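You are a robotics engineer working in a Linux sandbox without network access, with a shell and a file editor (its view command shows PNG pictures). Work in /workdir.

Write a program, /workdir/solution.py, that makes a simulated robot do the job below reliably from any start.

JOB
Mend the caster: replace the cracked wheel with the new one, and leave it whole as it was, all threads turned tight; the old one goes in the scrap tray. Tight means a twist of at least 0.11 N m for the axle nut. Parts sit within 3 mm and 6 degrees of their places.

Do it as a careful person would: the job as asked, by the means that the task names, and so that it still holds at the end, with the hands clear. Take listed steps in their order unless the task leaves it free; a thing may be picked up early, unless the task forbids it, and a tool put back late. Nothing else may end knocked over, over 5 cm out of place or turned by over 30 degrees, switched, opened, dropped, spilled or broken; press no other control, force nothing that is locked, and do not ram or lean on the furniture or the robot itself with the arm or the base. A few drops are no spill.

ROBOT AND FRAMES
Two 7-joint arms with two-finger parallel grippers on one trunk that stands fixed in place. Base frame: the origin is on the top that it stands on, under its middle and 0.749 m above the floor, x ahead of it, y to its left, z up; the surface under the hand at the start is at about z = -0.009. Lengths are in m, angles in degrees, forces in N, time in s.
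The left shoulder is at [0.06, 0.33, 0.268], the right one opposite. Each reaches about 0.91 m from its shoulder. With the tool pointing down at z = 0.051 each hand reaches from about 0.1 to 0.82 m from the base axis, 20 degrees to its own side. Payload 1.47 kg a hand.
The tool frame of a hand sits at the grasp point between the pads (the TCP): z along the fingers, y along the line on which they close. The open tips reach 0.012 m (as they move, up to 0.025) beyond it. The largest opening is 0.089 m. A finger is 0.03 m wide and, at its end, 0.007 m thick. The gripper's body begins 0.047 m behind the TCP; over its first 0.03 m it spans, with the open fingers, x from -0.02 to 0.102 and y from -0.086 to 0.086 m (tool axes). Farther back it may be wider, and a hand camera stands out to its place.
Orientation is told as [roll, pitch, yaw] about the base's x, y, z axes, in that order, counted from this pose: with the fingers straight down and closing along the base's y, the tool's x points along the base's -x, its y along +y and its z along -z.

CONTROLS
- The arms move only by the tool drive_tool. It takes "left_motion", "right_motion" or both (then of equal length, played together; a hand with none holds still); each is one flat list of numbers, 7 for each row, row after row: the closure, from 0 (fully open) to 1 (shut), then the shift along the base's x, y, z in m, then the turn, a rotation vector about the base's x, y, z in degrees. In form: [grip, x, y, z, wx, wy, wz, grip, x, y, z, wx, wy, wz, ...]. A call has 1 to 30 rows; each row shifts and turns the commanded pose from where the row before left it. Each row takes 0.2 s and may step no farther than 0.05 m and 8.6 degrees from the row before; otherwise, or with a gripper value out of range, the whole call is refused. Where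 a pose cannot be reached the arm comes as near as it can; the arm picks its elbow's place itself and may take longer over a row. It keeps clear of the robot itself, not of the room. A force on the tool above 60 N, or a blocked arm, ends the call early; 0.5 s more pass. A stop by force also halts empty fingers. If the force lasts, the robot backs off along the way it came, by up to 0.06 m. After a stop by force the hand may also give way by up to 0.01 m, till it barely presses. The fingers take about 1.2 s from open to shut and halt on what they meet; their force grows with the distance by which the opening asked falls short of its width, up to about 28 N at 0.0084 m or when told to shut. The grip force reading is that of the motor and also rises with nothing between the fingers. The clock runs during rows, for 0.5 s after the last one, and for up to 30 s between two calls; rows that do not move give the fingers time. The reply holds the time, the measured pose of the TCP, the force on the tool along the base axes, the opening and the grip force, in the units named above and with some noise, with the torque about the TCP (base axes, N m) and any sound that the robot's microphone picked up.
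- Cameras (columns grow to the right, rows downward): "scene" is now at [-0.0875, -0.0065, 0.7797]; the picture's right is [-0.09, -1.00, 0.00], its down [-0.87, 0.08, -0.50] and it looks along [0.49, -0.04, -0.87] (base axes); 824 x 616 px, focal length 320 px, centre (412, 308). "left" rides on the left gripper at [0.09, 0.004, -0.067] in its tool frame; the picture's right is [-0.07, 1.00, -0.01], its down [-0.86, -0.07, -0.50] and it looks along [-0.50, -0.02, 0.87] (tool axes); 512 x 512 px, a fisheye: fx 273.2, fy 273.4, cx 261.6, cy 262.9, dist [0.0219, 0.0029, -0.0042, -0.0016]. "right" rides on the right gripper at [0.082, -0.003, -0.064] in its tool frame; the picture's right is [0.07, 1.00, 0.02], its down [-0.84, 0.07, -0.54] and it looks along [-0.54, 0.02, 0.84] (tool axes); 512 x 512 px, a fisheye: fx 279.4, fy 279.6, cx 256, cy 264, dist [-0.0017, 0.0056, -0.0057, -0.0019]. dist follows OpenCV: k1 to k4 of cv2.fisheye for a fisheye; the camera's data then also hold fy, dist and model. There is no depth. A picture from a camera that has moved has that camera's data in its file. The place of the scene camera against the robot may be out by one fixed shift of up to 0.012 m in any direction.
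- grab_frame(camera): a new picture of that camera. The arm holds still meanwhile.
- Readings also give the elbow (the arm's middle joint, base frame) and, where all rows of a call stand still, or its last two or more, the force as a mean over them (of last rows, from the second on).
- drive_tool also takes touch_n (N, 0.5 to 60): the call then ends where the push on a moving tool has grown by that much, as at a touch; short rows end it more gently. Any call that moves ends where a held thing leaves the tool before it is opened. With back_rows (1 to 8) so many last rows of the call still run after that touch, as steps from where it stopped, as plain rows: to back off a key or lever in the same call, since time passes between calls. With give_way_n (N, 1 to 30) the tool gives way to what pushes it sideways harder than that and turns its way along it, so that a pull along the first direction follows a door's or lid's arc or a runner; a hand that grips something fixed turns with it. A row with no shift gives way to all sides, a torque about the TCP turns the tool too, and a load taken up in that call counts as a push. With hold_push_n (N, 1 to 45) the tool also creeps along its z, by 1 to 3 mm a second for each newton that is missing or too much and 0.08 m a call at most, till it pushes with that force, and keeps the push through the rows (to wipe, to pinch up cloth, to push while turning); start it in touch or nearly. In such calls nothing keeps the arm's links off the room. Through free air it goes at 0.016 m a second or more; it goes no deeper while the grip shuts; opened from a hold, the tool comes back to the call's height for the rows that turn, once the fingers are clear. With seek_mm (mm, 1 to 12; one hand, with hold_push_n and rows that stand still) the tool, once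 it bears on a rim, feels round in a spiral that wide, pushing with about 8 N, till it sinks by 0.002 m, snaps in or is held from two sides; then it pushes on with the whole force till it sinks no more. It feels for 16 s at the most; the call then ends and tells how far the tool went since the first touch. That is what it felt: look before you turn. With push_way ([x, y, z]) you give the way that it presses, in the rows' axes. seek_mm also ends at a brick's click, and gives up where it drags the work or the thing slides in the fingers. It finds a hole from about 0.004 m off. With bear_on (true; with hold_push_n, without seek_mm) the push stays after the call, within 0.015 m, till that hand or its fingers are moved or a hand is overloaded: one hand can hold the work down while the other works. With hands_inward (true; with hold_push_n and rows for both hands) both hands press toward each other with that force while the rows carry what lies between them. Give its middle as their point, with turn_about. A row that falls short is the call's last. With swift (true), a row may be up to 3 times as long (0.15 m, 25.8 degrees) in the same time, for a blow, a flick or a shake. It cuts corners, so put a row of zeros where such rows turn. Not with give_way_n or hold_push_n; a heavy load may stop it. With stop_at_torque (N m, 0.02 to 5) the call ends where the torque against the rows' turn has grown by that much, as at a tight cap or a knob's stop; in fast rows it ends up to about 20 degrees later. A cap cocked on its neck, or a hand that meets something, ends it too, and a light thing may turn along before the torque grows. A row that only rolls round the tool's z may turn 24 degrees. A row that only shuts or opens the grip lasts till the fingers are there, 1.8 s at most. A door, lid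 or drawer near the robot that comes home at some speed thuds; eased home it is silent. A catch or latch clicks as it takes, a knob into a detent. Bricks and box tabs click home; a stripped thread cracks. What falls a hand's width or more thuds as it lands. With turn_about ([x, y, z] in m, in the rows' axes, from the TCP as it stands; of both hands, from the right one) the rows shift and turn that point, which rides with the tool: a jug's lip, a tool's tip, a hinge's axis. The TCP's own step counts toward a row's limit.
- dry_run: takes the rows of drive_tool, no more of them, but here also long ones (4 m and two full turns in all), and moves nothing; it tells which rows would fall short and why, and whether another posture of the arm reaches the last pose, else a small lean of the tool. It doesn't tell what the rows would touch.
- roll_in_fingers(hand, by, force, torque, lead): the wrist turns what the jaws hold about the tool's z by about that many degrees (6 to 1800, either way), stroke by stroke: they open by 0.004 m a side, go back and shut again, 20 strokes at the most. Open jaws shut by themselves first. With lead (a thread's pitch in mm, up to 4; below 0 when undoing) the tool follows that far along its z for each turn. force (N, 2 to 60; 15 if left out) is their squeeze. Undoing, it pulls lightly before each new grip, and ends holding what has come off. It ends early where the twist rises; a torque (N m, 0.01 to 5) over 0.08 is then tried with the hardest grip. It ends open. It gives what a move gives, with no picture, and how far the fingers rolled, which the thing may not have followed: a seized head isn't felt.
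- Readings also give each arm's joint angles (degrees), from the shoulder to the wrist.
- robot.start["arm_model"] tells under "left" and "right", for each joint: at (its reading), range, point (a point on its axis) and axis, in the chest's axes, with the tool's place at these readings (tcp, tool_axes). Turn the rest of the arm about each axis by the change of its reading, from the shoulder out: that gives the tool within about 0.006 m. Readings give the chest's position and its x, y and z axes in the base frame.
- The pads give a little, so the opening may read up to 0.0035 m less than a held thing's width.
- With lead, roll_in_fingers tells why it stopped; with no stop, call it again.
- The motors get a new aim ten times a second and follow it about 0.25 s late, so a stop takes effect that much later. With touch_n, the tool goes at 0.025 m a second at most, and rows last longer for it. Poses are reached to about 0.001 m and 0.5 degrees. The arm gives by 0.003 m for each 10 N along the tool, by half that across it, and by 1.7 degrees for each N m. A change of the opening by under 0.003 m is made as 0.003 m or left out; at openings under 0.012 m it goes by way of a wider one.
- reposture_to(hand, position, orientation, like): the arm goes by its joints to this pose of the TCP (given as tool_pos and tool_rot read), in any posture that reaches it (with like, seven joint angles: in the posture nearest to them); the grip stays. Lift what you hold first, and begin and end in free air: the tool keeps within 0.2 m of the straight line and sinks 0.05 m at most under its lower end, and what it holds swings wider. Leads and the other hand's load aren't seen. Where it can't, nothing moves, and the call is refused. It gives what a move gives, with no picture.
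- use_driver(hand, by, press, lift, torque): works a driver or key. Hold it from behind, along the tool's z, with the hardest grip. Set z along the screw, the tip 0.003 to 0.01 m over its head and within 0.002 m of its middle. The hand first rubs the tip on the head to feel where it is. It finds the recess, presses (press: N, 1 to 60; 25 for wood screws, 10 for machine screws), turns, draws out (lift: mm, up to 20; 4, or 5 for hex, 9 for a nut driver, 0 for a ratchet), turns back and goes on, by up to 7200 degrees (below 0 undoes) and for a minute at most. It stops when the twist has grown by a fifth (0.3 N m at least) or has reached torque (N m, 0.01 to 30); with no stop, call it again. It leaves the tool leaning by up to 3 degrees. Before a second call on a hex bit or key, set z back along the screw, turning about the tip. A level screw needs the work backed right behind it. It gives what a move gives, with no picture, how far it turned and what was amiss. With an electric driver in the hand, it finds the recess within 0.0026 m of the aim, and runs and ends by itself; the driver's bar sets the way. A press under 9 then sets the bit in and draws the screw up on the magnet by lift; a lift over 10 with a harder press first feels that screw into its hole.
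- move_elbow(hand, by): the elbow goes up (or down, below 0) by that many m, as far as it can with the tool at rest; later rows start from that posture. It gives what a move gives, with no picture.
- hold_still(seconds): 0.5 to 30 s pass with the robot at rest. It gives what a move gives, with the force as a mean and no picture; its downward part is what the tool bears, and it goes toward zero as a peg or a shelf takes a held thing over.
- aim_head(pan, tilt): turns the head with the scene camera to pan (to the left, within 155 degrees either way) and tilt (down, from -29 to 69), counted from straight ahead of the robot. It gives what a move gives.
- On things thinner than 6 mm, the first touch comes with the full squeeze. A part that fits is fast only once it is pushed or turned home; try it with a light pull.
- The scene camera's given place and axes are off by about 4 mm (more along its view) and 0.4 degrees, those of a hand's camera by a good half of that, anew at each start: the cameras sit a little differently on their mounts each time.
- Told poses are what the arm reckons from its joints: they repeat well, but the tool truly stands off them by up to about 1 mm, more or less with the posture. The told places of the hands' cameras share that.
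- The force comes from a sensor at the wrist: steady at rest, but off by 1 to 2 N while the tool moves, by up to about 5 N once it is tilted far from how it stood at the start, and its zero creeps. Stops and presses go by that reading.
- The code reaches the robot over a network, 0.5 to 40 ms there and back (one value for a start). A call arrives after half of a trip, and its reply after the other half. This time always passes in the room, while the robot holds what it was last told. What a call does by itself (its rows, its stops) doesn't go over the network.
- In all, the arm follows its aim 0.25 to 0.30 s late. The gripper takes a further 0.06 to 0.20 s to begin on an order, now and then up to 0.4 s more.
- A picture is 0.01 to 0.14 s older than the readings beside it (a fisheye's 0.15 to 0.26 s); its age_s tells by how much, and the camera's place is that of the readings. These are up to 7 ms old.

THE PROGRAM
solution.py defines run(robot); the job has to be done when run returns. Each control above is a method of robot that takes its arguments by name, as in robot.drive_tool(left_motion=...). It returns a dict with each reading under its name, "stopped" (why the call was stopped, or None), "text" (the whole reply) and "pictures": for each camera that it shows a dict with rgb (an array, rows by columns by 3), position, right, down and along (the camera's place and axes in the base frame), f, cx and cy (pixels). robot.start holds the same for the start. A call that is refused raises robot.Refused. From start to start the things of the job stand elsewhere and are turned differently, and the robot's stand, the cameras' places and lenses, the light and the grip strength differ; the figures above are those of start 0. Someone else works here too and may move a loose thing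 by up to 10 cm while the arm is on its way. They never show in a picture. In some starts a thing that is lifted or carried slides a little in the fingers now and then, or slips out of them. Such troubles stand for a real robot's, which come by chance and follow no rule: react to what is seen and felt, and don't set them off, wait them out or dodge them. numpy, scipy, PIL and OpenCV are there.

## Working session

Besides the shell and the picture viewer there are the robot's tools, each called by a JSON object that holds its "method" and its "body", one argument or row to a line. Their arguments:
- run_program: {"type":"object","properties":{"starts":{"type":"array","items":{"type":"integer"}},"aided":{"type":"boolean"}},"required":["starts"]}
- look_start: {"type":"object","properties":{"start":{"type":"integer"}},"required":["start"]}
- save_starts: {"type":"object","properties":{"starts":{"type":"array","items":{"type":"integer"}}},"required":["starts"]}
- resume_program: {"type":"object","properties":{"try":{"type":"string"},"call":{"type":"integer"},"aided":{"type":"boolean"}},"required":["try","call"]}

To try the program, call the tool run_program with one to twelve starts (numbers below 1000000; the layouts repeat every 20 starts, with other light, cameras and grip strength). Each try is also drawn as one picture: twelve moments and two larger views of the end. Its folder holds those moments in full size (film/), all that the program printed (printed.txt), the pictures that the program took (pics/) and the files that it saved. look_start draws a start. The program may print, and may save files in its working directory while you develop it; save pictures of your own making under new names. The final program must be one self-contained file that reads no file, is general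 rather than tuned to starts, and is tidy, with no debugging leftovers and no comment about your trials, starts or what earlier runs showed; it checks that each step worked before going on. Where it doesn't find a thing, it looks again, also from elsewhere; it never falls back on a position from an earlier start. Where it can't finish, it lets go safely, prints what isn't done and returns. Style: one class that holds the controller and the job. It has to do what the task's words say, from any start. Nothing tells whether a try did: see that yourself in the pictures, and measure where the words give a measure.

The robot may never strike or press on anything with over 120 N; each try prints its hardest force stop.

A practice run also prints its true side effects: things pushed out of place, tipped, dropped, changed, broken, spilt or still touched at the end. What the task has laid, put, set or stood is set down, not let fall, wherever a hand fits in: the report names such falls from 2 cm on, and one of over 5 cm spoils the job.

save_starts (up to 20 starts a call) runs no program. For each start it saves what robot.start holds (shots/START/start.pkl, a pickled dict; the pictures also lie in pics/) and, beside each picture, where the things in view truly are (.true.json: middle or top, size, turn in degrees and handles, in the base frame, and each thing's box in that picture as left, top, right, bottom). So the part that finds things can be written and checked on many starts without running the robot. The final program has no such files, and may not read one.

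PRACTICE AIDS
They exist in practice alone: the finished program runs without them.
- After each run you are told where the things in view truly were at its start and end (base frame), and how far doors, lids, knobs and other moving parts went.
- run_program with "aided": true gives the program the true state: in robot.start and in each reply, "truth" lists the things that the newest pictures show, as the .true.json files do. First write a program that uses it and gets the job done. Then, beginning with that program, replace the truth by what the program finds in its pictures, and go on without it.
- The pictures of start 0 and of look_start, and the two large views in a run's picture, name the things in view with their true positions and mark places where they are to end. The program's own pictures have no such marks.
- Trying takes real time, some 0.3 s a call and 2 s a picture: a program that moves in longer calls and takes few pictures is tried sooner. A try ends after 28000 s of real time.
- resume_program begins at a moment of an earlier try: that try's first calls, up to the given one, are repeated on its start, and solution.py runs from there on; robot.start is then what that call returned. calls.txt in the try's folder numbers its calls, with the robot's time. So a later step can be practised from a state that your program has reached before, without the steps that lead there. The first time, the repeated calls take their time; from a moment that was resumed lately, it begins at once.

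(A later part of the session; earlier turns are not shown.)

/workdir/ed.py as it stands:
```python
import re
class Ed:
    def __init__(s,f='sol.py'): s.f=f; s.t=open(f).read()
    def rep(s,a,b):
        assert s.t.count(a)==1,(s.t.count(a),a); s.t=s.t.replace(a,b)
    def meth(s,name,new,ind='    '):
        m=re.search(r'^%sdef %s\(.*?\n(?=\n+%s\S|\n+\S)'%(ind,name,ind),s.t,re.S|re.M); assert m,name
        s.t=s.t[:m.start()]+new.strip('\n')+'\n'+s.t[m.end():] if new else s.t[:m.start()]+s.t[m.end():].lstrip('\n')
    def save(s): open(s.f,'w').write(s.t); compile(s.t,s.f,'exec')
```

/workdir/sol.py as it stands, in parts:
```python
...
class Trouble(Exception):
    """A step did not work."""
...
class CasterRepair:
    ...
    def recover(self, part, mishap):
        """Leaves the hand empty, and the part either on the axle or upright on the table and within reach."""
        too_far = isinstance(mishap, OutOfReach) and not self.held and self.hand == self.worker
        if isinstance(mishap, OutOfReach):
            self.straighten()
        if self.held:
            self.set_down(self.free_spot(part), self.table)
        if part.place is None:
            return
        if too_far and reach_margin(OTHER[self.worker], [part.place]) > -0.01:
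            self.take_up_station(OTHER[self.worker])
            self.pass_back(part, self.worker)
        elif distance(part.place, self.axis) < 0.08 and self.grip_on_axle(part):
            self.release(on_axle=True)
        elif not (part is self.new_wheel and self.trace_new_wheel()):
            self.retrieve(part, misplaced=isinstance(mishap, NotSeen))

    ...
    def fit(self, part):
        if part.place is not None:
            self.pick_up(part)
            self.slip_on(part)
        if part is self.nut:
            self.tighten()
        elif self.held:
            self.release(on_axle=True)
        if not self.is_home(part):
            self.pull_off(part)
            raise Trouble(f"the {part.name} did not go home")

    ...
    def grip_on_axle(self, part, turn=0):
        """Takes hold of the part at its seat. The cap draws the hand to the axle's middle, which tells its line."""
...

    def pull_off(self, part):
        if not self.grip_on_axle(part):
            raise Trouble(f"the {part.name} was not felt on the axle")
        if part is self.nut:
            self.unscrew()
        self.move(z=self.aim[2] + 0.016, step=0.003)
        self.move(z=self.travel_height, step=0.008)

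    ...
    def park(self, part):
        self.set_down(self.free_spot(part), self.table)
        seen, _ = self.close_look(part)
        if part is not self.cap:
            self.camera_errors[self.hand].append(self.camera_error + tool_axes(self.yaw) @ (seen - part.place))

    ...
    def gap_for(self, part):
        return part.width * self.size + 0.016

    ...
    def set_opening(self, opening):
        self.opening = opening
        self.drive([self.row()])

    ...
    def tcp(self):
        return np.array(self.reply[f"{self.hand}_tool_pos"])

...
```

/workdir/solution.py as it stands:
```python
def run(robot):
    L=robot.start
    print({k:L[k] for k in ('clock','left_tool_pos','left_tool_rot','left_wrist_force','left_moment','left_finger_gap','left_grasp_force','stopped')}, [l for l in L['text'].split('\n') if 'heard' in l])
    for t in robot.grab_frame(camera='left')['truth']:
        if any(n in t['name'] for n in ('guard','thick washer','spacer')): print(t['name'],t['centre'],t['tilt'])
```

```bash
cd /workdir && sed -n 860,1300p sol.py
```

```text
        equations, sightings = [], []
        for yaw in (self.work_yaw, self.work_yaw + 90 * SIDE[self.hand]):
            self.travel(self.axis, self.level(CAP_TOP), [yaw], 0.05)
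            cell = 0.0004
            grid = square_grid(self.axis, 0.07, cell)
            colours, seen = plan_view(self.hand_picture(), grid, self.level(self.guard.seat + self.guard.height))
            radii = self.guard.radius / cell * np.arange(0.9, 1.11, 0.02)
            redness = ring_mean(red(*channels(colours)), 0.016 / cell, 0.025 / cell)
            place, score = peak(np.max(list(circle_fits(colours, seen, radii)), 0) * ramp(redness, 0.2, 0.5), grid)
            if score < 0.35:
                self.survey()
                raise Trouble("the guard was not seen from above")
            equations.append(np.hstack([np.eye(2), tool_axes(self.yaw).T]))
            sightings.append(place)
        solution = np.linalg.solve(np.vstack(equations), np.hstack(sightings))
        self.axis = solution[:2]
        self.camera_errors[self.hand] = [self.camera_error + solution[2:]]

    def match(self, picture, part, centre, reach, cell):
        """The best place for the part within reach of the centre, and how well it fits there, from 0 to 1."""
        grid = square_grid(centre, reach + 1.1 * part.radius, cell)
        fits = []
        for height, radii in sorted(part.circles.items()):
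            colours, seen = plan_view(picture, grid, self.table + height * self.size)
            fits += circle_fits(colours, seen, np.array(radii) * self.size / cell)
        score = np.exp(np.log(np.maximum(fits, 0.05)).mean(0)) * (distance(grid, centre) < reach)
        score *= part.colour(*channels(ring_mean(colours, 0.0055 / cell, 0.8 * part.radius / cell)))
        for other in self.parts:
            if other is not part and other.place is not None:
                score *= distance(grid, other.place) > 0.015
        return peak(score, grid)

    def close_look(self, part):
        """The place of the part under the hand, and the nearest yaw that lays the pads on a nut's flats."""
        self.move(z=self.table + part.height + part.radius + 0.055)
        picture = self.hand_picture()
        place, score = self.match(picture, part, self.aim[:2], 0.03, 0.0008 if part.is_wheel else 0.0004)
        if score < (0.4 if part.is_wheel or part is self.cap else 0.6):
            raise NotSeen(f"the {part.name} does not stand where it was")
        if part is not self.nut:
            return place, self.yaw
        grid = square_grid(place, 0.012, 0.0004)
        slopes = gradients(plan_view(picture, grid, self.table + part.height * self.size)[0])
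        slopes = slopes[abs(distance(grid, place) - 0.0087) < 0.0015]
        flat = np.angle((abs(slopes) ** 2 * np.exp(6j * np.angle(slopes))).sum(), deg=True) / 6
        return place, self.yaw + wrap(6 * (flat - 90 - self.yaw)) / 6

    def search(self, part):
        """The middle and the axis of a loose part, looked for all over the table from its last place outward."""
        grid = map_grid(MAP_CELL)
        stands = grid[(self.head_room > 0.12) & (abs(distance(grid, SHOULDER[self.hand]) - 0.49) < 0.2)
                      & (distance(grid, 0) > 0.19) & (distance(grid, SHOULDER[OTHER[self.hand]]) > 0.21)]
        unseen = np.vstack([part.place, grid[self.head_room > 0.02]])
        while len(unseen):
            centre = nearest(unseen, part.place)
            unseen = unseen[distance(unseen, centre) > 0.17]
            try:
                for reach in (0.14, 0.02):
                    pictures = self.stereo_pair(nearest(stands, centre), centre)
                    middle, axis = self.find_pose(part, pictures, centre, reach)
                    centre = middle[:2]
                return middle, axis
            except (NotSeen, OutOfReach):
                continue
        raise Lost(f"the {part.name} is nowhere to be seen")

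    def stereo_pair(self, stand, target):
        """Two hand pictures side by side, which look toward the target rather than away from it."""
        sideways = [self.azimuth(stand) - 90, self.azimuth(stand) + 90]
        self.travel(stand, yaws=sorted(sideways, key=lambda yaw: heading(yaw) @ (stand - target) > 0.03),
                    opening=FULL_GAP)
        first = self.hand_picture()
        self.travel(stand + 0.09 * unit(SHOULDER[self.hand] - stand), yaws=[self.yaw])
        return first, self.hand_picture()

    def find_pose(self, part, pictures, centre, reach):
        """The middle and the axis with which a part best fits the pictures, within reach of the centre."""
        room = room_map(self.clutter)
        taken = [other.place for other in self.parts if other is not part and other.place is not None]

        def likelihood(middles, axes):
            """Small parts are easily mistaken, so one counts for more where it rests squarely on the bare table."""
            lift = self.lift_of(part, middles, axes)
            if part.radius > 0.02:
                return 0.8 * (lift > -0.008)
            askew = axes[:, 2] * distance(axes[:, :2], 0)
            at_rest = np.exp(-(lift / 0.007) ** 2 - (askew / 0.25) ** 2) * (read_map(room, middles[:, :2]) > 0)
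            vacant = np.all([distance(middles[:, :2], place) > 0.014 for place in (self.axis, *taken)], 0)
            return (0.72 + 0.28 * at_rest) * (lift > -0.008) * vacant

        random, count = np.random.default_rng(0), int(1.2e6 * reach)
        axes = unit(random.normal(size=(count, 3)) * random.choice([(1, 1, 0), (1, 1, 1), (1, 1, 50)], count))
        heights = self.table + part.half_height(axes) * self.size + 0.075 * random.random(count) ** 4
        middles = np.column_stack([centre + random.uniform(-reach, reach, (count, 2)), heights])
        judges = [pose_judge(picture, part, self.size) for picture in pictures]
        middle, axis, score = best_pose(judges, likelihood, middles, axes, pictures[0]["position"])
        if score < (0.52 if part.colour is grey and not part.is_wheel else 0.42):
            raise NotSeen(f"the {part.name} is not to be seen here")
        pose = middle[None], axis[None]
        middle = middle - UP * min(self.lift_of(part, middle, axis), 0)
        upside_down = part.hollow and sum(judge(*pose, part.hollow) - 0.7 * judge(*pose) for judge in judges)[0] > 0
        return middle, axis * np.sign(axis[2]) * (-1 if upside_down else 1)

    def lift_of(self, part, middle, axis):
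        """How far above the table the part's lowest point is in this pose."""
        return middle[..., 2] - part.half_height(axis) * self.size - self.table

    def lies_in_tray(self, wheel):
        self.travel(wheel.place, self.table + 0.12, opening=self.gap_for(wheel))
        wheel.place, _ = self.close_look(wheel)
        grid = square_grid(wheel.place, 0.08, 0.002)
        colours, _ = plan_view(self.hand_picture(), grid, self.table + TRAY_RIM)
        around = colours[abs(distance(grid, wheel.place) - 0.07) < 0.004]
        return distance(wheel.place, self.tray) < 0.125 and yellow(*channels(around)).mean() > 0.5

    def look_for(self, finder):
        """What a finder makes of the scene; the arm is taken out of the view if need be."""
        place = finder(self.scene(), self.table)
        if place is None:
            self.travel(SHOULDER[self.hand] + [0.36, 0])
            place = finder(self.scene(), self.table)
        return place

    # ------------------------------------------------------------------ the hand

    def gap_for(self, part):
        return part.width * self.size + 0.016

    def usual_hang(self, part):
        return part.grip * self.size + tip_reach(part.width * self.size)

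    def set_opening(self, opening):
        self.opening = opening
        self.drive([self.row()])

    def grip(self, part, middle, foot):
        """Lowers the open fingers round an upright part and shuts them; tells whether they hold it."""
        z = foot + self.usual_hang(part)
        self.move(z=min(self.aim[2], foot + part.height * self.size + tip_reach(self.opening) + 0.012))
        self.move(z=z, step=0.003, touch=3)
        return self.tcp[2] < z + 0.003 and self.clasp(part, middle, foot)

    def clasp(self, part, middle, foot):
        """Shuts the fingers; tells whether they hold something of the part's width."""
        self.set_opening(0)
        if abs(self.gap - part.width * self.size) > 0.003:
            self.set_opening(self.gap_for(part))
            return False
        self.held, self.hang = part, self.tcp[2] - foot
        self.offset = tool_axes(self.yaw)[0] @ (middle - self.tcp[:2])
        return True

    def release(self, on_axle=False):
        part, self.held = self.held, None
        part.place = None if on_axle else self.tcp[:2] + self.offset * tool_axes(self.yaw)[0]
        self.set_opening(self.gap_for(part))

    def feel_height(self, lowest):
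        """Lowers the finger tips till they touch, and gives the z at which they do."""
        reach = tip_reach(self.opening)
        if not self.move(z=lowest + reach, step=0.0012, touch=2.5):
            raise Trouble("the finger tips met nothing where they should")
        return self.tcp[2] - reach

    def press(self, force):
        """Presses down with the finger tips and lifts them off again; gives the robot's report of the press."""
        self.drive([self.row()] * 6, hold_push_n=force)
        report = self.reply["text"]
        self.drive([self.row((0, 0, 0.001 + 0.0001 * force))] * 3)
        self.aim = self.tcp
        return report

    # ------------------------------------------------------------------ the arm

    @property
    def tcp(self):
        return np.array(self.reply[f"{self.hand}_tool_pos"])

    @property
    def yaw(self):
        return self.reply[f"{self.hand}_tool_rot"][2]

    @property
    def gap(self):
        return self.reply[f"{self.hand}_finger_gap"]

    @property
    def stop(self):
        return self.reply.get("stopped") or ""

    @property
    def travel_height(self):
        return max(self.table + 0.172, self.level(AXLE_TOP) + 0.015 + (self.hang if self.held else 0))

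    def azimuth(self, place):
        x, y = place[:2] - SHOULDER[self.hand]
        return np.degrees(np.arctan2(y, x))

    def row(self, shift=(0, 0, 0), turn=(0, 0, 0)):
        return [np.clip(1 - self.opening / FULL_GAP, 0, 1), *shift, *turn]

    def drive(self, rows, **options):
        """Plays rows with the working hand; tells whether a touch ended them."""
        self.reply = self.robot.drive_tool(**{f"{self.hand}_motion": floats(rows)}, **options)
        touched = "as much as was asked" in self.stop
        if "out of reach" in self.reply["text"]:
            fault = OutOfReach(f"the {self.hand} arm fell short")
        else:
            fault = self.stop and Trouble(f"a move was cut short ({self.stop})")
        if fault and not touched and "seek_mm" not in options:
            self.reply = self.robot.hold_still(seconds=1)
            self.aim = self.tcp
            self.check_hold()
            raise fault
        self.check_hold()
        return touched

    def check_hold(self):
        part = self.held
        if part and self.gap < part.width * self.size - 0.005:
            self.aim = self.tcp
            self.held, part.place = None, self.tcp[:2]
            self.set_opening(self.gap_for(part))
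            raise Trouble(f"the {part.name} slipped out of the fingers")

    def move(self, xy=None, z=None, turn=None, opening=None, step=0.035, touch=None):
        """Moves the TCP in a straight line; with touch, stops at that force and tells whether it did.

        With a turn about the vertical, even of zero, a tool that has come to lean is set upright as well.
        """
        target = np.array([*(self.aim[:2] if xy is None else xy), self.aim[2] if z is None else z])
        shift, turns = target - self.aim, np.zeros(3)
        if turn is not None:
            roll, pitch, yaw = self.reply[f"{self.hand}_tool_rot"]
            lean = roll * heading(yaw) + pitch * heading(yaw + 90)
            turns = np.array([*-lean * (np.linalg.norm(lean) > 0.45), turn])
        if opening is not None:
            self.opening = opening
        count = int(np.ceil(max(distance(shift, 0) / step, abs(shift[2]) / SAFE_STEP, distance(turns, 0) / 8, 1)))
        for done in range(0, count, 30):
            rows = [self.row(shift / count, turns / count)] * min(30, count - done)
            if self.drive(rows, **({"touch_n": touch} if touch else {})):
                self.aim = np.array([*target[:2], self.tcp[2]])
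                return True
        self.aim = target + (0.3 * (self.tcp - target) if xy is None else 0)
        return False

    def settle(self, xy):
        """Brings the TCP closely over a point. The arm leaves out tiny steps, so each one rides on a short lift."""
        for lift in (0.002, -0.002) * 3:
            error = self.tcp[:2] - xy
            if np.linalg.norm(error) < 0.0004:
                return
            self.aim[:2] = xy + 0.6 * error
            self.move(xy, self.aim[2] + lift)

    def over(self, place):
        """The point at travel height over a place, or as near to that as the stretched arm comes."""
        z, outward = self.travel_height, place - SHOULDER[self.hand]
        limit = 0.07 + np.sqrt(0.649 ** 2 - (z - 0.021) ** 2)
        return np.array([*SHOULDER[self.hand] + outward * min(1, limit / np.linalg.norm(outward)), z])

    def rise(self):
        if self.aim[2] < self.travel_height - 0.002:
            on_axle = self.held and distance(self.aim[:2], self.axis) < 0.01
            self.move(self.over(self.aim[:2])[:2], self.travel_height, step=0.008 if on_axle else 0.025)

    def lean(self, angle):
        """Tips the tool about the line of its pads; above zero, with its upper end toward its -x."""
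        count = int(np.ceil(abs(angle) / 8))
        if count:
            self.drive([self.row(turn=(*tool_axes(self.yaw)[1] * angle / count, 0))] * count)

    def travel(self, place, lowest=None, yaws=None, opening=None, lean=0):
        """Goes over a place at a safe height, with the first of the yaws at which the hand can then go down."""
        self.rise()
        if distance(place, SHOULDER[self.hand]) < FULL_REACH:
            yaws = yaws or self.roomy_yaws(place)
            legs = self.plan(place, lowest, yaws, lean)
            if legs is None:
                self.straighten()
                legs = self.plan(place, lowest, yaws, lean)
            for stop, turn in legs or ():
                self.move(stop[:2], stop[2], turn, opening, step=0.025 if self.held else 0.035)
            if legs:
                return
        raise OutOfReach(f"the {self.hand} arm does not reach {np.round(place, 2)}")

    def plan(self, place, lowest, yaws, lean):
        """Stops and turns that lead over a place, such that the hand can then lean and sink to the lowest z."""
        start, end = self.aim, self.over(place)
        swing = wrap(self.azimuth(place) - self.azimuth(start))
        wrist = self.reply[f"{self.hand}_joint angles"][6] * SIDE[self.hand]
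        for yaw in yaws:
            turn = wrap(wrist + yaw - self.yaw - swing) - wrist + swing
            if abs(turn) > 390:
                continue
            tip = (*lean * heading(yaw + 90), 0)
            descent = [] if lowest is None else [self.row([*place, lowest + 0.02] - end, tip), self.row((0, 0, -0.02))]
            for stops, turns in (([end], [turn]), ([start, end], [turn, 0]), ([end, end], [0, turn])):
                rows = [self.row(leg, (0, 0, angle)) for leg, angle in zip(np.diff([start, *stops], axis=0), turns)]
                verdict = self.robot.dry_run(**{f"{self.hand}_motion": floats(rows + descent)})["text"]
                if "every row is in reach" in verdict:
                    return list(zip(stops, turns))
        return None

    def roomy_yaws(self, place, yaws=None, leaning=False):
        """Yaws for working low over a place: first those that keep the gripper clear and need little turning."""
        obstacles = self.clutter.copy()
        for part in self.parts:
            if part.place is not None and distance(part.place, place) > 0.02:
                obstacles |= distance(map_grid(MAP_CELL), part.place) < part.radius + 0.005
        room = np.clip(room_map(obstacles) - room_map(~obstacles), -0.015, 0.01)
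        outlines = (LEANING_OUTLINE, LEANING_OUTLINE) if leaning else (BODY_OUTLINE, FINGER_OUTLINE)

        def cost(yaw):
            high, low = (place + outline @ tool_axes(yaw) for outline in outlines)
            near_tall = np.maximum(0.03 - read_map(self.head_room, high), 0).sum()
            near_axle = np.maximum(0.075 - distance(high, self.axis), 0).sum()
            return near_tall + 3 * near_axle - 0.2 * read_map(room, low).sum() + abs(wrap(yaw - self.yaw)) * 1e-5
        return sorted(self.yaw + np.arange(0, 360, 15) if yaws is None else yaws, key=cost)

    def straighten(self):
        """Gives the arm its elbow-up posture back, if there is a way; it drifts out of that as it works."""
        self.rise()
        for radius, outward in ((0.42, -50), (0.5, -10), (0.42, 30)):
            self.move(SHOULDER[self.hand] + radius * heading(self.azimuth(self.aim)), 0.4, turn=0)
            try:
                self.fold(self.hand, outward, 0.36)
                break
            except Trouble:
                continue
        self.move(SHOULDER[self.hand] + 0.36 * heading(-50 * SIDE[self.hand]))
        self.move(z=self.travel_height)

    def fold(self, hand, outward, radius):
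        """Holds an arm up, elbow high, turned by so many degrees to its own side."""
        azimuth, z = SIDE[hand] * outward, 0.45
        for reach in radius + np.array([0, 0.02, -0.02, 0.04]):
            try:
                self.reply = self.robot.reposture_to(
                    hand=hand, position=floats([*SHOULDER[hand] + reach * heading(azimuth), z]),
                    orientation=floats([0, 0, wrap(azimuth + 180)]),
                    like=floats(upright_joints(hand, azimuth, reach, z)))
            except self.robot.Refused:
                continue
            self.aim = self.tcp
            return
        raise Trouble(f"the {hand} arm finds no way to its upright posture")

    def draw_back(self):
        """Takes the hand up and in toward its shoulder, well clear of the work."""
        if self.aim[2] < 0.22 and self.head_room is not None:
            self.travel(SHOULDER[self.hand] + 0.34 * heading(-45 * SIDE[self.hand]))
        self.move(SHOULDER[self.hand] + 0.34 * heading(self.azimuth(self.aim)), 0.43)

    def fold_both(self):
        """Turns the other arm to the back and holds the working arm ready."""
        for outward in (120, 172):
            self.fold(OTHER[self.hand], outward, 0.48)
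        self.fold(self.hand, -20, 0.36)

    def take_up_station(self, hand):
        """Makes this arm the working arm."""
        for self.hand in (OTHER[hand], hand):
            self.aim, self.opening = self.tcp, self.gap
            self.draw_back()
        self.fold_both()


def run(robot):
    CasterRepair(robot).run()
```

```bash
cd /workdir && ls runs | tail -30; ls runs/039_start216; cat runs/039_start216/printed.txt; cat dev.py | head -80; cat mkd.sh; cat rs.py
```

```text
035_start178
035_start191
036_start191
037_start191
038_start181
038_start182
038_start184
038_start186
038_start187
038_start188
038_start190
038_start191
039_start200
039_start201
039_start202
039_start208
039_start211
039_start213
039_start214
039_start216
039_start217
039_start219
039_start228
039_start231
040_start216
040_start219
041_start219
042_start219
043_start216
tmp
calls.txt
film
film.png
pics
printed.txt
solution.py
Trying again to take off the washer: the washer slipped out of the fingers.
Trying again to take off the washer: the left arm does not reach [ 0.18 -0.34].
Trying again to take off the washer: the left arm does not reach [ 0.27 -0.38].
Trying again to bring the washer within reach: the washer does not stand where it was.
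Trying again to bring the washer within reach: the right arm does not reach [ 0.18 -0.34].
Trying again to bring the washer within reach: the right arm does not reach [ 0.18 -0.34].
Trying again to bring the washer within reach: the right arm does not reach [ 0.18 -0.34].
Trying again to bring the washer within reach: the right arm does not reach [ 0.18 -0.34].
Trying again to take off the washer: the right arm does not reach [ 0.18 -0.34].
Trying again to take off the washer: the left arm does not reach [ 0.18 -0.34].
Stopped, because the left arm does not reach [ 0.18 -0.34]. Not done: take off the washer; take off the spacer; take off the guard; take off the bearing; lay the cracked wheel in the scrap tray; fit the new wheel; fit the bearing; fit the guard; fit the spacer; fit the washer; fit the nut; fit the cap; see that the cracked wheel still lies in the tray.


# ---- development wrapper
import sys, time, traceback, builtins
_LOG = open('log.txt', 'w', buffering=1)
def log(*a): builtins.print(*a, file=_LOG)
def print(*a): log('PRINT', *a); builtins.print(*[str(x)[:200] for x in a])
def _f(v):
    if isinstance(v, Part): return v.name
    if isinstance(v, dict): return 'pic'
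    if isinstance(v, (tuple, list)): return '(' + ','.join(_f(x) for x in v) + ')'
    if isinstance(v, np.ndarray): return str(np.round(v, 4).tolist()) if v.size < 9 else 'arr'
    if isinstance(v, (float, np.floating)): return '%.4f' % v
    return str(v)
class Proxy:
    def __init__(s, r): s.r = r; s.start = r.start; s.Refused = r.Refused; s.n = 0; s.job = None; s.T = {}; s.np = 0
    def __getattr__(s, name):
        def call(**kw):
            s.n += 1; L = getattr(s.r, name)(**kw); h = s.job.hand
            if name == 'dry_run':
                if 'every' not in L['text']: log('    #%d dry' % s.n, np.round(list(kw.values())[0], 3).tolist(), L['text'][:160].replace('\n', ' '))
            elif name == 'grab_frame':
                s.np += 1; log('    #%d pic %d' % (s.n, s.np), kw['camera'])
                for t in L.get('truth') or []:
                    c = t.get('centre', t.get('top')); key = t['name']
                    if key == 'wheel bearing' and .03 < c[2] < .05 and s.job.axis is not None and distance(c[:2], s.job.axis) < .02: continue
                    v = (np.array(c), t.get('tilt', 0))
                    if key not in s.T or distance(s.T[key][0], v[0]) > .0015 or abs(v[1] - s.T[key][1]) > 2: log('      T', key, c, 'yaw', t.get('yaw'), 'tilt', t.get('tilt'), t.get('foot_top_z'))
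                    s.T[key] = v
            else:
                extra = [l for l in L['text'].split('\n') if l and not l.startswith(('left_', 'right_', 'clock', 'chest', 'head', 'stopped', 'right joints', 'left joints', 'left\'s', 'right\'s'))]
                opt = {k: v for k, v in kw.items() if k in ('touch_n', 'hold_push_n', 'seek_mm', 'by', 'give_way_n')}
                log('    #%d' % s.n, name[:5], opt or '', 't', L['clock'], L[h + '_tool_pos'], L[h + '_tool_rot'], 'F', L[h + '_wrist_force'], 'M', L[h + '_moment'], 'g', L[h + '_finger_gap'], (L['stopped'] or '').replace('the force on the tool changed by as much as was asked', 'TOUCH').split('; the commanded')[0], extra or '')
            return L
        return call
def _trace(name):
    f = getattr(CasterRepair, name)
    def g(self, *a, **k):
        log('>', name, _f(a))
        r = f(self, *a, **k)
        if r is not None: log('<', name, _f(r))
        return r
    setattr(CasterRepair, name, g)
for _n in 'survey measure_caster take_off scrap fit recover grip slip_on is_home park set_down pick_up hand_over free_spot match close_look search look_for feel_height tighten unscrew retrieve grip_stray stand_up find_pose straighten'.split():
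    if hasattr(CasterRepair, _n): _trace(_n)
def make(robot):
    p = Proxy(robot); job = p.job = CasterRepair(p); return job
def state(job): log('STATE', 'table', _f(job.table), 'size', _f(job.size), 'axis', _f(job.axis), 'scene', _f(job.scene_error), 'cam', _f(job.camera_errors[job.hand]))
def run(robot):
    job = make(robot)
    try: job.run()
    except Exception: print(traceback.format_exc()[-200:]); log(traceback.format_exc())
    state(job); builtins.print('t', job.reply['clock'])
_travel = CasterRepair.travel
def travel(self, *a, **k):
    r = _travel(self, *a, **k)
    if self.held and 'truth' in self.robot.start:
        for t in self.robot.grab_frame(camera=self.hand).get('truth') or []:
            if 'centre' in t and distance(t['centre'], self.tcp) < .045 and self.held.name in t['name']:
                d = tool_axes(self.yaw) @ (t['centre'][:2] - self.tcp[:2])
                log('HELD', self.held.name, 'dx %.1f dy %.1f dz %.1f' % ((d[0] - self.offset) * 1000, d[1] * 1000, (t['centre'][2] - self.held.height * self.size / 2 - self.tcp[2] + self.hang) * 1000), 'tilt', t['tilt'])
    return r
CasterRepair.travel = travel
cat sol.py dev.py | sed "s/if self.held and 'truth' in self.robot.start:/if False:/" > solution.py && python3 -c "import solution"
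import sys,re
# compact story of rescues: rs.py dir part [maxlines]
d,part=sys.argv[1:3]; on=False; out=[]
for l in open(f'runs/{d}/log.txt'):
    l=l.strip().replace(', ',',')
    if l.startswith('INJECT '+part) or (len(sys.argv)>4 and sys.argv[4] in l): on=True
    if not on: continue
    m=re.match(r'#(\d+)',l)
    if m: n=m.group(1)
    if l.startswith('T ') and part in l: out.append('T'+re.search(r'\[.*?\]',l).group(0)+'t'+re.search(r'tilt (\w+)',l).group(1))
    elif l.startswith('< search'): 
        v=[float(x) for x in re.findall(r'-?[\d.]+(?:e-?\d+)?',l)]; out.append('\n#%s S[%.3f,%.3f,%.3f|%.2f,%.2f,%.2f]'%(n,*v))
    elif l.startswith('< grip_stray'): out.append('g%.0f'%float(l.split()[-1]))
    elif l.startswith('> stand_up'): out.append('UP')
    elif l.startswith('> straighten'): out.append('STR')
    elif 'TOUCH' in l: out.append('tz'+re.search(r't [\d.]+ \[.*?,.*?,(.*?)\] \[.*?,(.*?),',l).expand(r'\1/\2'))
    elif 'stopped' in l: out.append(l[l.index('hand)')+6:][:40] if 'hand)' in l else l[-50:])
    elif l.startswith('RESULT'): out.append(l); break
print(d,part,'\n'.join(' '.join(out).split('\n')[:int(sys.argv[3]) if len(sys.argv)>3 else 6]))
```

```bash
cd /workdir && sed -n 74,100p runs/039_start216/calls.txt | cut -c1-330; echo; sed -n 88,116p runs/039_start219/calls.txt | cut -c1-300; cat solution.py
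```

```text
74 283.4 s dry_run
75 289.6 s drive_tool
76 291.1 s drive_tool
77 292.7 s drive_tool
78 294.1 s drive_tool
79 295.8 s drive_tool
80 297.6 s drive_tool
81 299.4 s drive_tool
82 299.4 s dry_run
83 300.1 s drive_tool
84 301.7 s drive_tool
85 303.7 s drive_tool
86 305.4 s drive_tool
87 305.4 s dry_run
88 308.4 s drive_tool
89 309.4 s hold_still
90 309.4 s grab_frame
91 309.4 s dry_run
92 310.6 s drive_tool
93 311.6 s hold_still
94 311.6 s grab_frame
95 313.2 s dry_run
96 315.0 s drive_tool
97 316.0 s hold_still
98 316.0 s grab_frame
99 316.0 s dry_run
100 317.1 s drive_tool

88 292.3 s drive_tool
89 293.4 s hold_still
90 293.4 s grab_frame
91 296.0 s drive_tool
92 296.0 s dry_run
93 299.5 s drive_tool
94 301.1 s drive_tool
95 303.0 s drive_tool
96 305.2 s drive_tool
97 306.9 s drive_tool
98 308.9 s drive_tool
99 308.9 s grab_frame
100 309.0 s dry_run
101 312.6 s drive_tool
102 315.1 s drive_tool
103 317.5 s drive_tool
104 320.4 s drive_tool
105 321.5 s drive_tool
106 323.1 s drive_tool
107 324.1 s hold_still
108 324.1 s grab_frame
109 326.7 s drive_tool
110 326.7 s dry_run
111 330.2 s drive_tool
112 332.2 s drive_tool
113 334.9 s drive_tool
114 340.5 s drive_tool
115 342.0 s drive_tool
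116 344.2 s drive_tool
def run(robot):
    L=robot.start
    print({k:L[k] for k in ('clock','left_tool_pos','left_tool_rot','left_wrist_force','left_moment','left_finger_gap','left_grasp_force','stopped')}, [l for l in L['text'].split('\n') if 'heard' in l])
    for t in robot.grab_frame(camera='left')['truth']:
        if any(n in t['name'] for n in ('guard','thick washer','spacer')): print(t['name'],t['centre'],t['tilt'])
```

{"method": "resume_program", "body": {
  "try": "039_start219",
  "call": 98,
  "aided": true
}}

```text
start 219: the program ran to its end; ended at 309 s after 1 calls; force stops 0; side effects: cw spacer is still touched; picture: runs/044_start219/film.png
truly, at the start (base frame, m): new wheel middle [0.326, 0.212, 0.008], turned -8.0 degrees; thread guard middle [0.292, -0.021, 0.069], turned -92.0 degrees; thick washer middle [0.292, -0.021, 0.085], turned -92.0 degrees; axle nut middle [0.292, -0.021, 0.093], turned -92.0 degrees; axle cap middle [0.292, -0.021, 0.107], turned -92.0 degrees; cracked wheel middle [0.292, -0.021, 0.047], turned -92.0 degrees; scrap top [0.341, -0.183, -0.003], turned -78.0 degrees; caster leaflet middle [0.577, -0.206, 0.128], turned -86.0 degrees; scrap tray middle [0.341, -0.183, 0.01], turned -78.0 degrees; washer rest middle [0.246, -0.377, 0.001], turned -106.0 degrees; duct tape middle [0.575, 0.165, 0.018], turned -86.0 degrees
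truly, at the end (base frame, m): new wheel middle [0.326, 0.212, 0.008], turned -8.0 degrees; wheel bearing middle [0.292, -0.021, 0.063], turned -92.0 degrees; thread guard middle [0.291, -0.011, 0.089], turned -134.0 degrees; axle spacer middle [0.292, -0.021, 0.145], turned -92.0 degrees; thick washer middle [0.439, 0.3, -0.005], turned -123.0 degrees; axle nut middle [0.398, 0.111, -0.001], turned 64.0 degrees; axle cap middle [0.154, -0.12, 0.001], turned -92.0 degrees; cracked wheel middle [0.292, -0.021, 0.047], turned -92.0 degrees; scrap top [0.341, -0.183, -0.003], turned -78.0 degrees; scrap tray middle [0.341, -0.183, 0.01], turned -78.0 degrees; caster leaflet middle [0.577, -0.206, 0.128], turned -86.0 degrees; duct tape middle [0.575, 0.165, 0.018], turned -86.0 degrees; washer rest middle [0.246, -0.377, 0.001], turned -106.0 degrees
{'clock': 308.9, 'left_tool_pos': [0.2922, -0.0211, 0.1669], 'left_tool_rot': [0.1, 0.2, 124.0], 'left_wrist_force': [0.1, 0.1, -0.4], 'left_moment': [0.0, 0.03, 0.0], 'left_finger_gap': 0.0171, 'left_grasp_force': 27.8, 'stopped': None} []
thread guard [0.291, -0.011, 0.089] 69
axle spacer [0.292, -0.021, 0.145] 0
thick washer [0.439, 0.3, -0.005] 0
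```

{"method": "resume_program", "body": {
  "try": "039_start219",
  "call": 96,
  "aided": true
}}

```text
start 219: the program ran to its end; ended at 305 s after 1 calls; force stops 0; side effects: cw spacer is still touched; picture: runs/045_start219/film.png
truly, at the start (base frame, m): new wheel middle [0.326, 0.212, 0.008], turned -8.0 degrees; thread guard middle [0.292, -0.021, 0.069], turned -92.0 degrees; thick washer middle [0.292, -0.021, 0.085], turned -92.0 degrees; axle nut middle [0.292, -0.021, 0.093], turned -92.0 degrees; axle cap middle [0.292, -0.021, 0.107], turned -92.0 degrees; cracked wheel middle [0.292, -0.021, 0.047], turned -92.0 degrees; scrap top [0.341, -0.183, -0.003], turned -78.0 degrees; caster leaflet middle [0.577, -0.206, 0.128], turned -86.0 degrees; scrap tray middle [0.341, -0.183, 0.01], turned -78.0 degrees; washer rest middle [0.246, -0.377, 0.001], turned -106.0 degrees; duct tape middle [0.575, 0.165, 0.018], turned -86.0 degrees
truly, at the end (base frame, m): new wheel middle [0.326, 0.212, 0.008], turned -8.0 degrees; thread guard middle [0.292, -0.021, 0.069], turned -92.0 degrees; axle spacer middle [0.292, -0.021, 0.079], turned -92.0 degrees; thick washer middle [0.439, 0.3, -0.005], turned -123.0 degrees; axle nut middle [0.398, 0.111, -0.001], turned 64.0 degrees; axle cap middle [0.154, -0.12, 0.001], turned -92.0 degrees; cracked wheel middle [0.292, -0.021, 0.047], turned -92.0 degrees; scrap top [0.341, -0.183, -0.003], turned -78.0 degrees; scrap tray middle [0.341, -0.183, 0.01], turned -78.0 degrees; caster leaflet middle [0.577, -0.206, 0.128], turned -86.0 degrees; duct tape middle [0.575, 0.165, 0.018], turned -86.0 degrees; washer rest middle [0.246, -0.377, 0.001], turned -106.0 degrees
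{'clock': 305.2, 'left_tool_pos': [0.2923, -0.0206, 0.1008], 'left_tool_rot': [0.1, 0.2, 124.0], 'left_wrist_force': [0.3, 0.0, 0.0], 'left_moment': [0.03, 0.06, -0.01], 'left_finger_gap': 0.0171, 'left_grasp_force': 27.9, 'stopped': None} []
thread guard [0.292, -0.021, 0.069] 0
axle spacer [0.292, -0.021, 0.079] 0
thick washer [0.439, 0.3, -0.005] 0
```

{"method": "resume_program", "body": {
  "try": "039_start219",
  "call": 97,
  "aided": true
}}

```text
start 219: the program ran to its end; ended at 307 s after 1 calls; force stops 0; side effects: cw spacer is still touched; picture: runs/046_start219/film.png
truly, at the start (base frame, m): new wheel middle [0.326, 0.212, 0.008], turned -8.0 degrees; thread guard middle [0.292, -0.021, 0.069], turned -92.0 degrees; thick washer middle [0.292, -0.021, 0.085], turned -92.0 degrees; axle nut middle [0.292, -0.021, 0.093], turned -92.0 degrees; axle cap middle [0.292, -0.021, 0.107], turned -92.0 degrees; cracked wheel middle [0.292, -0.021, 0.047], turned -92.0 degrees; scrap top [0.341, -0.183, -0.003], turned -78.0 degrees; caster leaflet middle [0.577, -0.206, 0.128], turned -86.0 degrees; scrap tray middle [0.341, -0.183, 0.01], turned -78.0 degrees; washer rest middle [0.246, -0.377, 0.001], turned -106.0 degrees; duct tape middle [0.575, 0.165, 0.018], turned -86.0 degrees
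truly, at the end (base frame, m): new wheel middle [0.326, 0.212, 0.008], turned -8.0 degrees; thread guard middle [0.292, -0.021, 0.085], turned -92.0 degrees; axle spacer middle [0.292, -0.021, 0.095], turned -92.0 degrees; thick washer middle [0.439, 0.3, -0.005], turned -123.0 degrees; axle nut middle [0.398, 0.111, -0.001], turned 64.0 degrees; axle cap middle [0.154, -0.12, 0.001], turned -92.0 degrees; cracked wheel middle [0.292, -0.021, 0.047], turned -92.0 degrees; scrap top [0.341, -0.183, -0.003], turned -78.0 degrees; scrap tray middle [0.341, -0.183, 0.01], turned -78.0 degrees; caster leaflet middle [0.577, -0.206, 0.128], turned -86.0 degrees; duct tape middle [0.575, 0.165, 0.018], turned -86.0 degrees; washer rest middle [0.246, -0.377, 0.001], turned -106.0 degrees
{'clock': 306.9, 'left_tool_pos': [0.2922, -0.0208, 0.1171], 'left_tool_rot': [0.1, 0.2, 124.0], 'left_wrist_force': [0.5, 0.0, -0.3], 'left_moment': [0.02, 0.08, -0.01], 'left_finger_gap': 0.0171, 'left_grasp_force': 27.8, 'stopped': None} []
thread guard [0.292, -0.021, 0.085] 0
axle spacer [0.292, -0.021, 0.095] 0
thick washer [0.439, 0.3, -0.005] 0
```

```bash
cd /workdir && cat > /tmp/e.py <<'EOF'
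from ed import *
e=Ed()
e.rep('''            self.aim = self.tcp
            self.held, part.place = None, self.tcp[:2]
            self.set_opening(self.gap_for(part))
            raise Trouble(f"the {part.name} slipped out of the fingers")''','''            self.held, part.place = None, self.tcp[:2]
            self.set_opening(self.gap_for(part))
            self.aim = self.tcp
            raise Trouble(f"the {part.name} slipped out of the fingers")''')
e.rep('''        if part.place is None:
            self.pull_off(part)
            self.park(part)
''','''        if part.place is not None:
            return
        if not self.grip_on_axle(part):
            part.place = self.axis.copy()
            raise Trouble(f"the {part.name} was not felt at its seat")
        self.pull_off(part)
        self.park(part)
''')
e.rep('''    def pull_off(self, part):
        if not self.grip_on_axle(part):''','''    def pull_off(self, part):
        if not self.held and not self.grip_on_axle(part):''')
e.save()
EOF
PYTHONPATH=. python3 /tmp/e.py && diff sol_v5.py sol.py; cat inj.py | head -120; cat exp.py; cat mk.sh
```

```text
501,503c501,507
<         if part.place is None:
<             self.pull_off(part)
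<             self.park(part)
---
>         if part.place is not None:
>             return
>         if not self.grip_on_axle(part):
>             part.place = self.axis.copy()
>             raise Trouble(f"the {part.name} was not felt at its seat")
>         self.pull_off(part)
>         self.park(part)
562c566
<         if not self.grip_on_axle(part):
---
>         if not self.held and not self.grip_on_axle(part):
1080d1083
<             self.aim = self.tcp
1082a1086
>             self.aim = self.tcp

# ---- fault injection
_rng=None; DROPS=set()
_drive = CasterRepair.drive
def drive(self, rows, **options):
    p=self.held
    if p and p.name in DROPS and not options and np.hypot(*rows[0][1:3])>.004 and len(rows)>3:
        DROPS.discard(p.name); k=int(_rng.integers(len(rows)//3,len(rows))); log('INJECT',p.name,k,len(rows))
        rows=[list(r) for r in rows[:k+2]]
        for r in rows[k:]: r[0]=1-self.gap_for(p)/FULL_GAP
        self.robot.drive_tool(**{self.hand+'_motion':floats(rows)}); rows=[self.row()]
    return _drive(self, rows, **options)
CasterRepair.drive = drive

def run(robot):
    j=make(robot)
    def stop(*a,**k): raise KeyboardInterrupt
    j.search=stop; global ATTEMPTS; ATTEMPTS=2
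    _s=j.take_off
    def take_off(p):
        if p is j.bearing: stop()
        _s(p)
    j.take_off=take_off
    try: j.run()
    except KeyboardInterrupt: pass
    state(j)
mk () 
{ 
    cat sol.py dev.py inj.py exp.py | sed "s/if self.held and 'truth' in self.robot.start:/if False:/" > solution.py;
    python3 -c "import solution"
}
mk
```

```bash
cd /workdir && grep -c "not felt on the axle" runs/0[2-3]*/printed.txt | grep -v ":0"; echo; cat runs/03[0-9]*/printed.txt | grep -v "^The caster" | grep "^Trying\|^Stopped" | cut -c1-130 | sort | uniq -c | sort -rn | head -50; cp sol.py solution.py; cp sol.py sol_v6.py; python3 -c "import solution"
```

```text
runs/038_start184/printed.txt:1
runs/038_start186/printed.txt:5
runs/039_start219/printed.txt:6

     10 Trying again to take off the guard: the guard was not felt on the axle.
     10 Trying again to lay the cracked wheel in the scrap tray: the cracked wheel does not stand where it was.
      9 Trying again to take off the washer: the washer could not be stood up again.
      9 Trying again to take off the cap: the cap slipped out of the fingers.
      7 Trying again to take off the washer: the washer slipped out of the fingers.
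      6 Trying again to take off the guard: the guard slipped out of the fingers.
      5 Trying again to take off the spacer: the spacer slipped out of the fingers.
      5 Trying again to see that the cracked wheel still lies in the tray: the cracked wheel does not stand where it was.
      5 Trying again to lay the cracked wheel in the scrap tray: the left arm fell short.
      5 Trying again to fit the guard: the guard slipped out of the fingers.
      5 Trying again to fit the cap: the cap slipped out of the fingers.
      5 Trying again to bring the new wheel within reach: the place for the new wheel is not free.
      4 Trying again to lay the cracked wheel in the scrap tray: the place for the cracked wheel is not free.
      4 Trying again to lay the cracked wheel in the scrap tray: the cracked wheel slipped out of the fingers.
      4 Trying again to lay the cracked wheel in the scrap tray: the cracked wheel could not be stood up again.
      4 Trying again to fit the guard: a move was cut short (hand out of reach).
      4 Trying again to bring the washer within reach: the right arm does not reach [ 0.18 -0.34].
      3 Trying again to lay the cracked wheel in the scrap tray: the left arm finds no way to its upright posture.
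      3 Trying again to fit the bearing: the fingers missed the bearing.
      3 Stopped, because the washer could not be stood up again. Not done: take off the washer; take off the spacer; take off the guard; t
      2 Trying again to take off the washer: the left arm does not reach [ 0.18 -0.34].
      2 Trying again to take off the spacer: the spacer is nowhere to be seen.
      2 Trying again to take off the bearing: the place for the bearing is not free.
      2 Trying again to take off the bearing: the bearing slipped out of the fingers.
      2 Trying again to fit the washer: a move was cut short (stopped in row 1 (left hand): the held thing left the tool; the commanded po
      2 Trying again to fit the new wheel: the new wheel would not go onto the axle.
      2 Trying again to fit the new wheel: the fingers missed the new wheel.
      2 Trying again to fit the new wheel: test.
      2 Trying again to fit the guard: the guard could not be stood up again.
      2 Trying again to fit the bearing: the bearing slipped out of the fingers.
      2 Stopped, because the spacer is nowhere to be seen. Not done: take off the spacer; take off the guard; take off the bearing; lay th
      2 Stopped, because the cracked wheel does not stand where it was. Not done: lay the cracked wheel in the scrap tray; fit the new whe
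      1 Trying again to take off the washer: the right arm does not reach [ 0.18 -0.34].
      1 Trying again to take off the washer: the left arm does not reach [ 0.27 -0.38].
      1 Trying again to take off the washer: a move was cut short (stopped in row 1 (left hand): the held thing left the tool; the command
      1 Trying again to take off the nut: the nut slipped out of the fingers.
      1 Trying again to take off the nut: the nut is nowhere to be seen.
      1 Trying again to take off the cap: the guard was not felt on the axle.
      1 Trying again to take off the cap: the cap is nowhere to be seen.
      1 Trying again to lay the cracked wheel in the scrap tray: the fingers missed the cracked wheel.
      1 Trying again to lay the cracked wheel in the scrap tray: it found no way there; nothing moved.
      1 Trying again to fit the washer: the fingers missed the washer.
      1 Trying again to fit the spacer: the fingers missed the spacer.
      1 Trying again to fit the nut: the nut slipped out of the fingers.
      1 Trying again to fit the nut: the nut is nowhere to be seen.
      1 Trying again to fit the nut: the nut does not stand where it was.
      1 Trying again to fit the new wheel: the place for the new wheel is not free.
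      1 Trying again to fit the new wheel: the new wheel slipped out of the fingers.
      1 Trying again to fit the new wheel: the new wheel is nowhere to be seen.
      1 Trying again to fit the new wheel: the left arm does not reach [ 0.29 -0.43].
```

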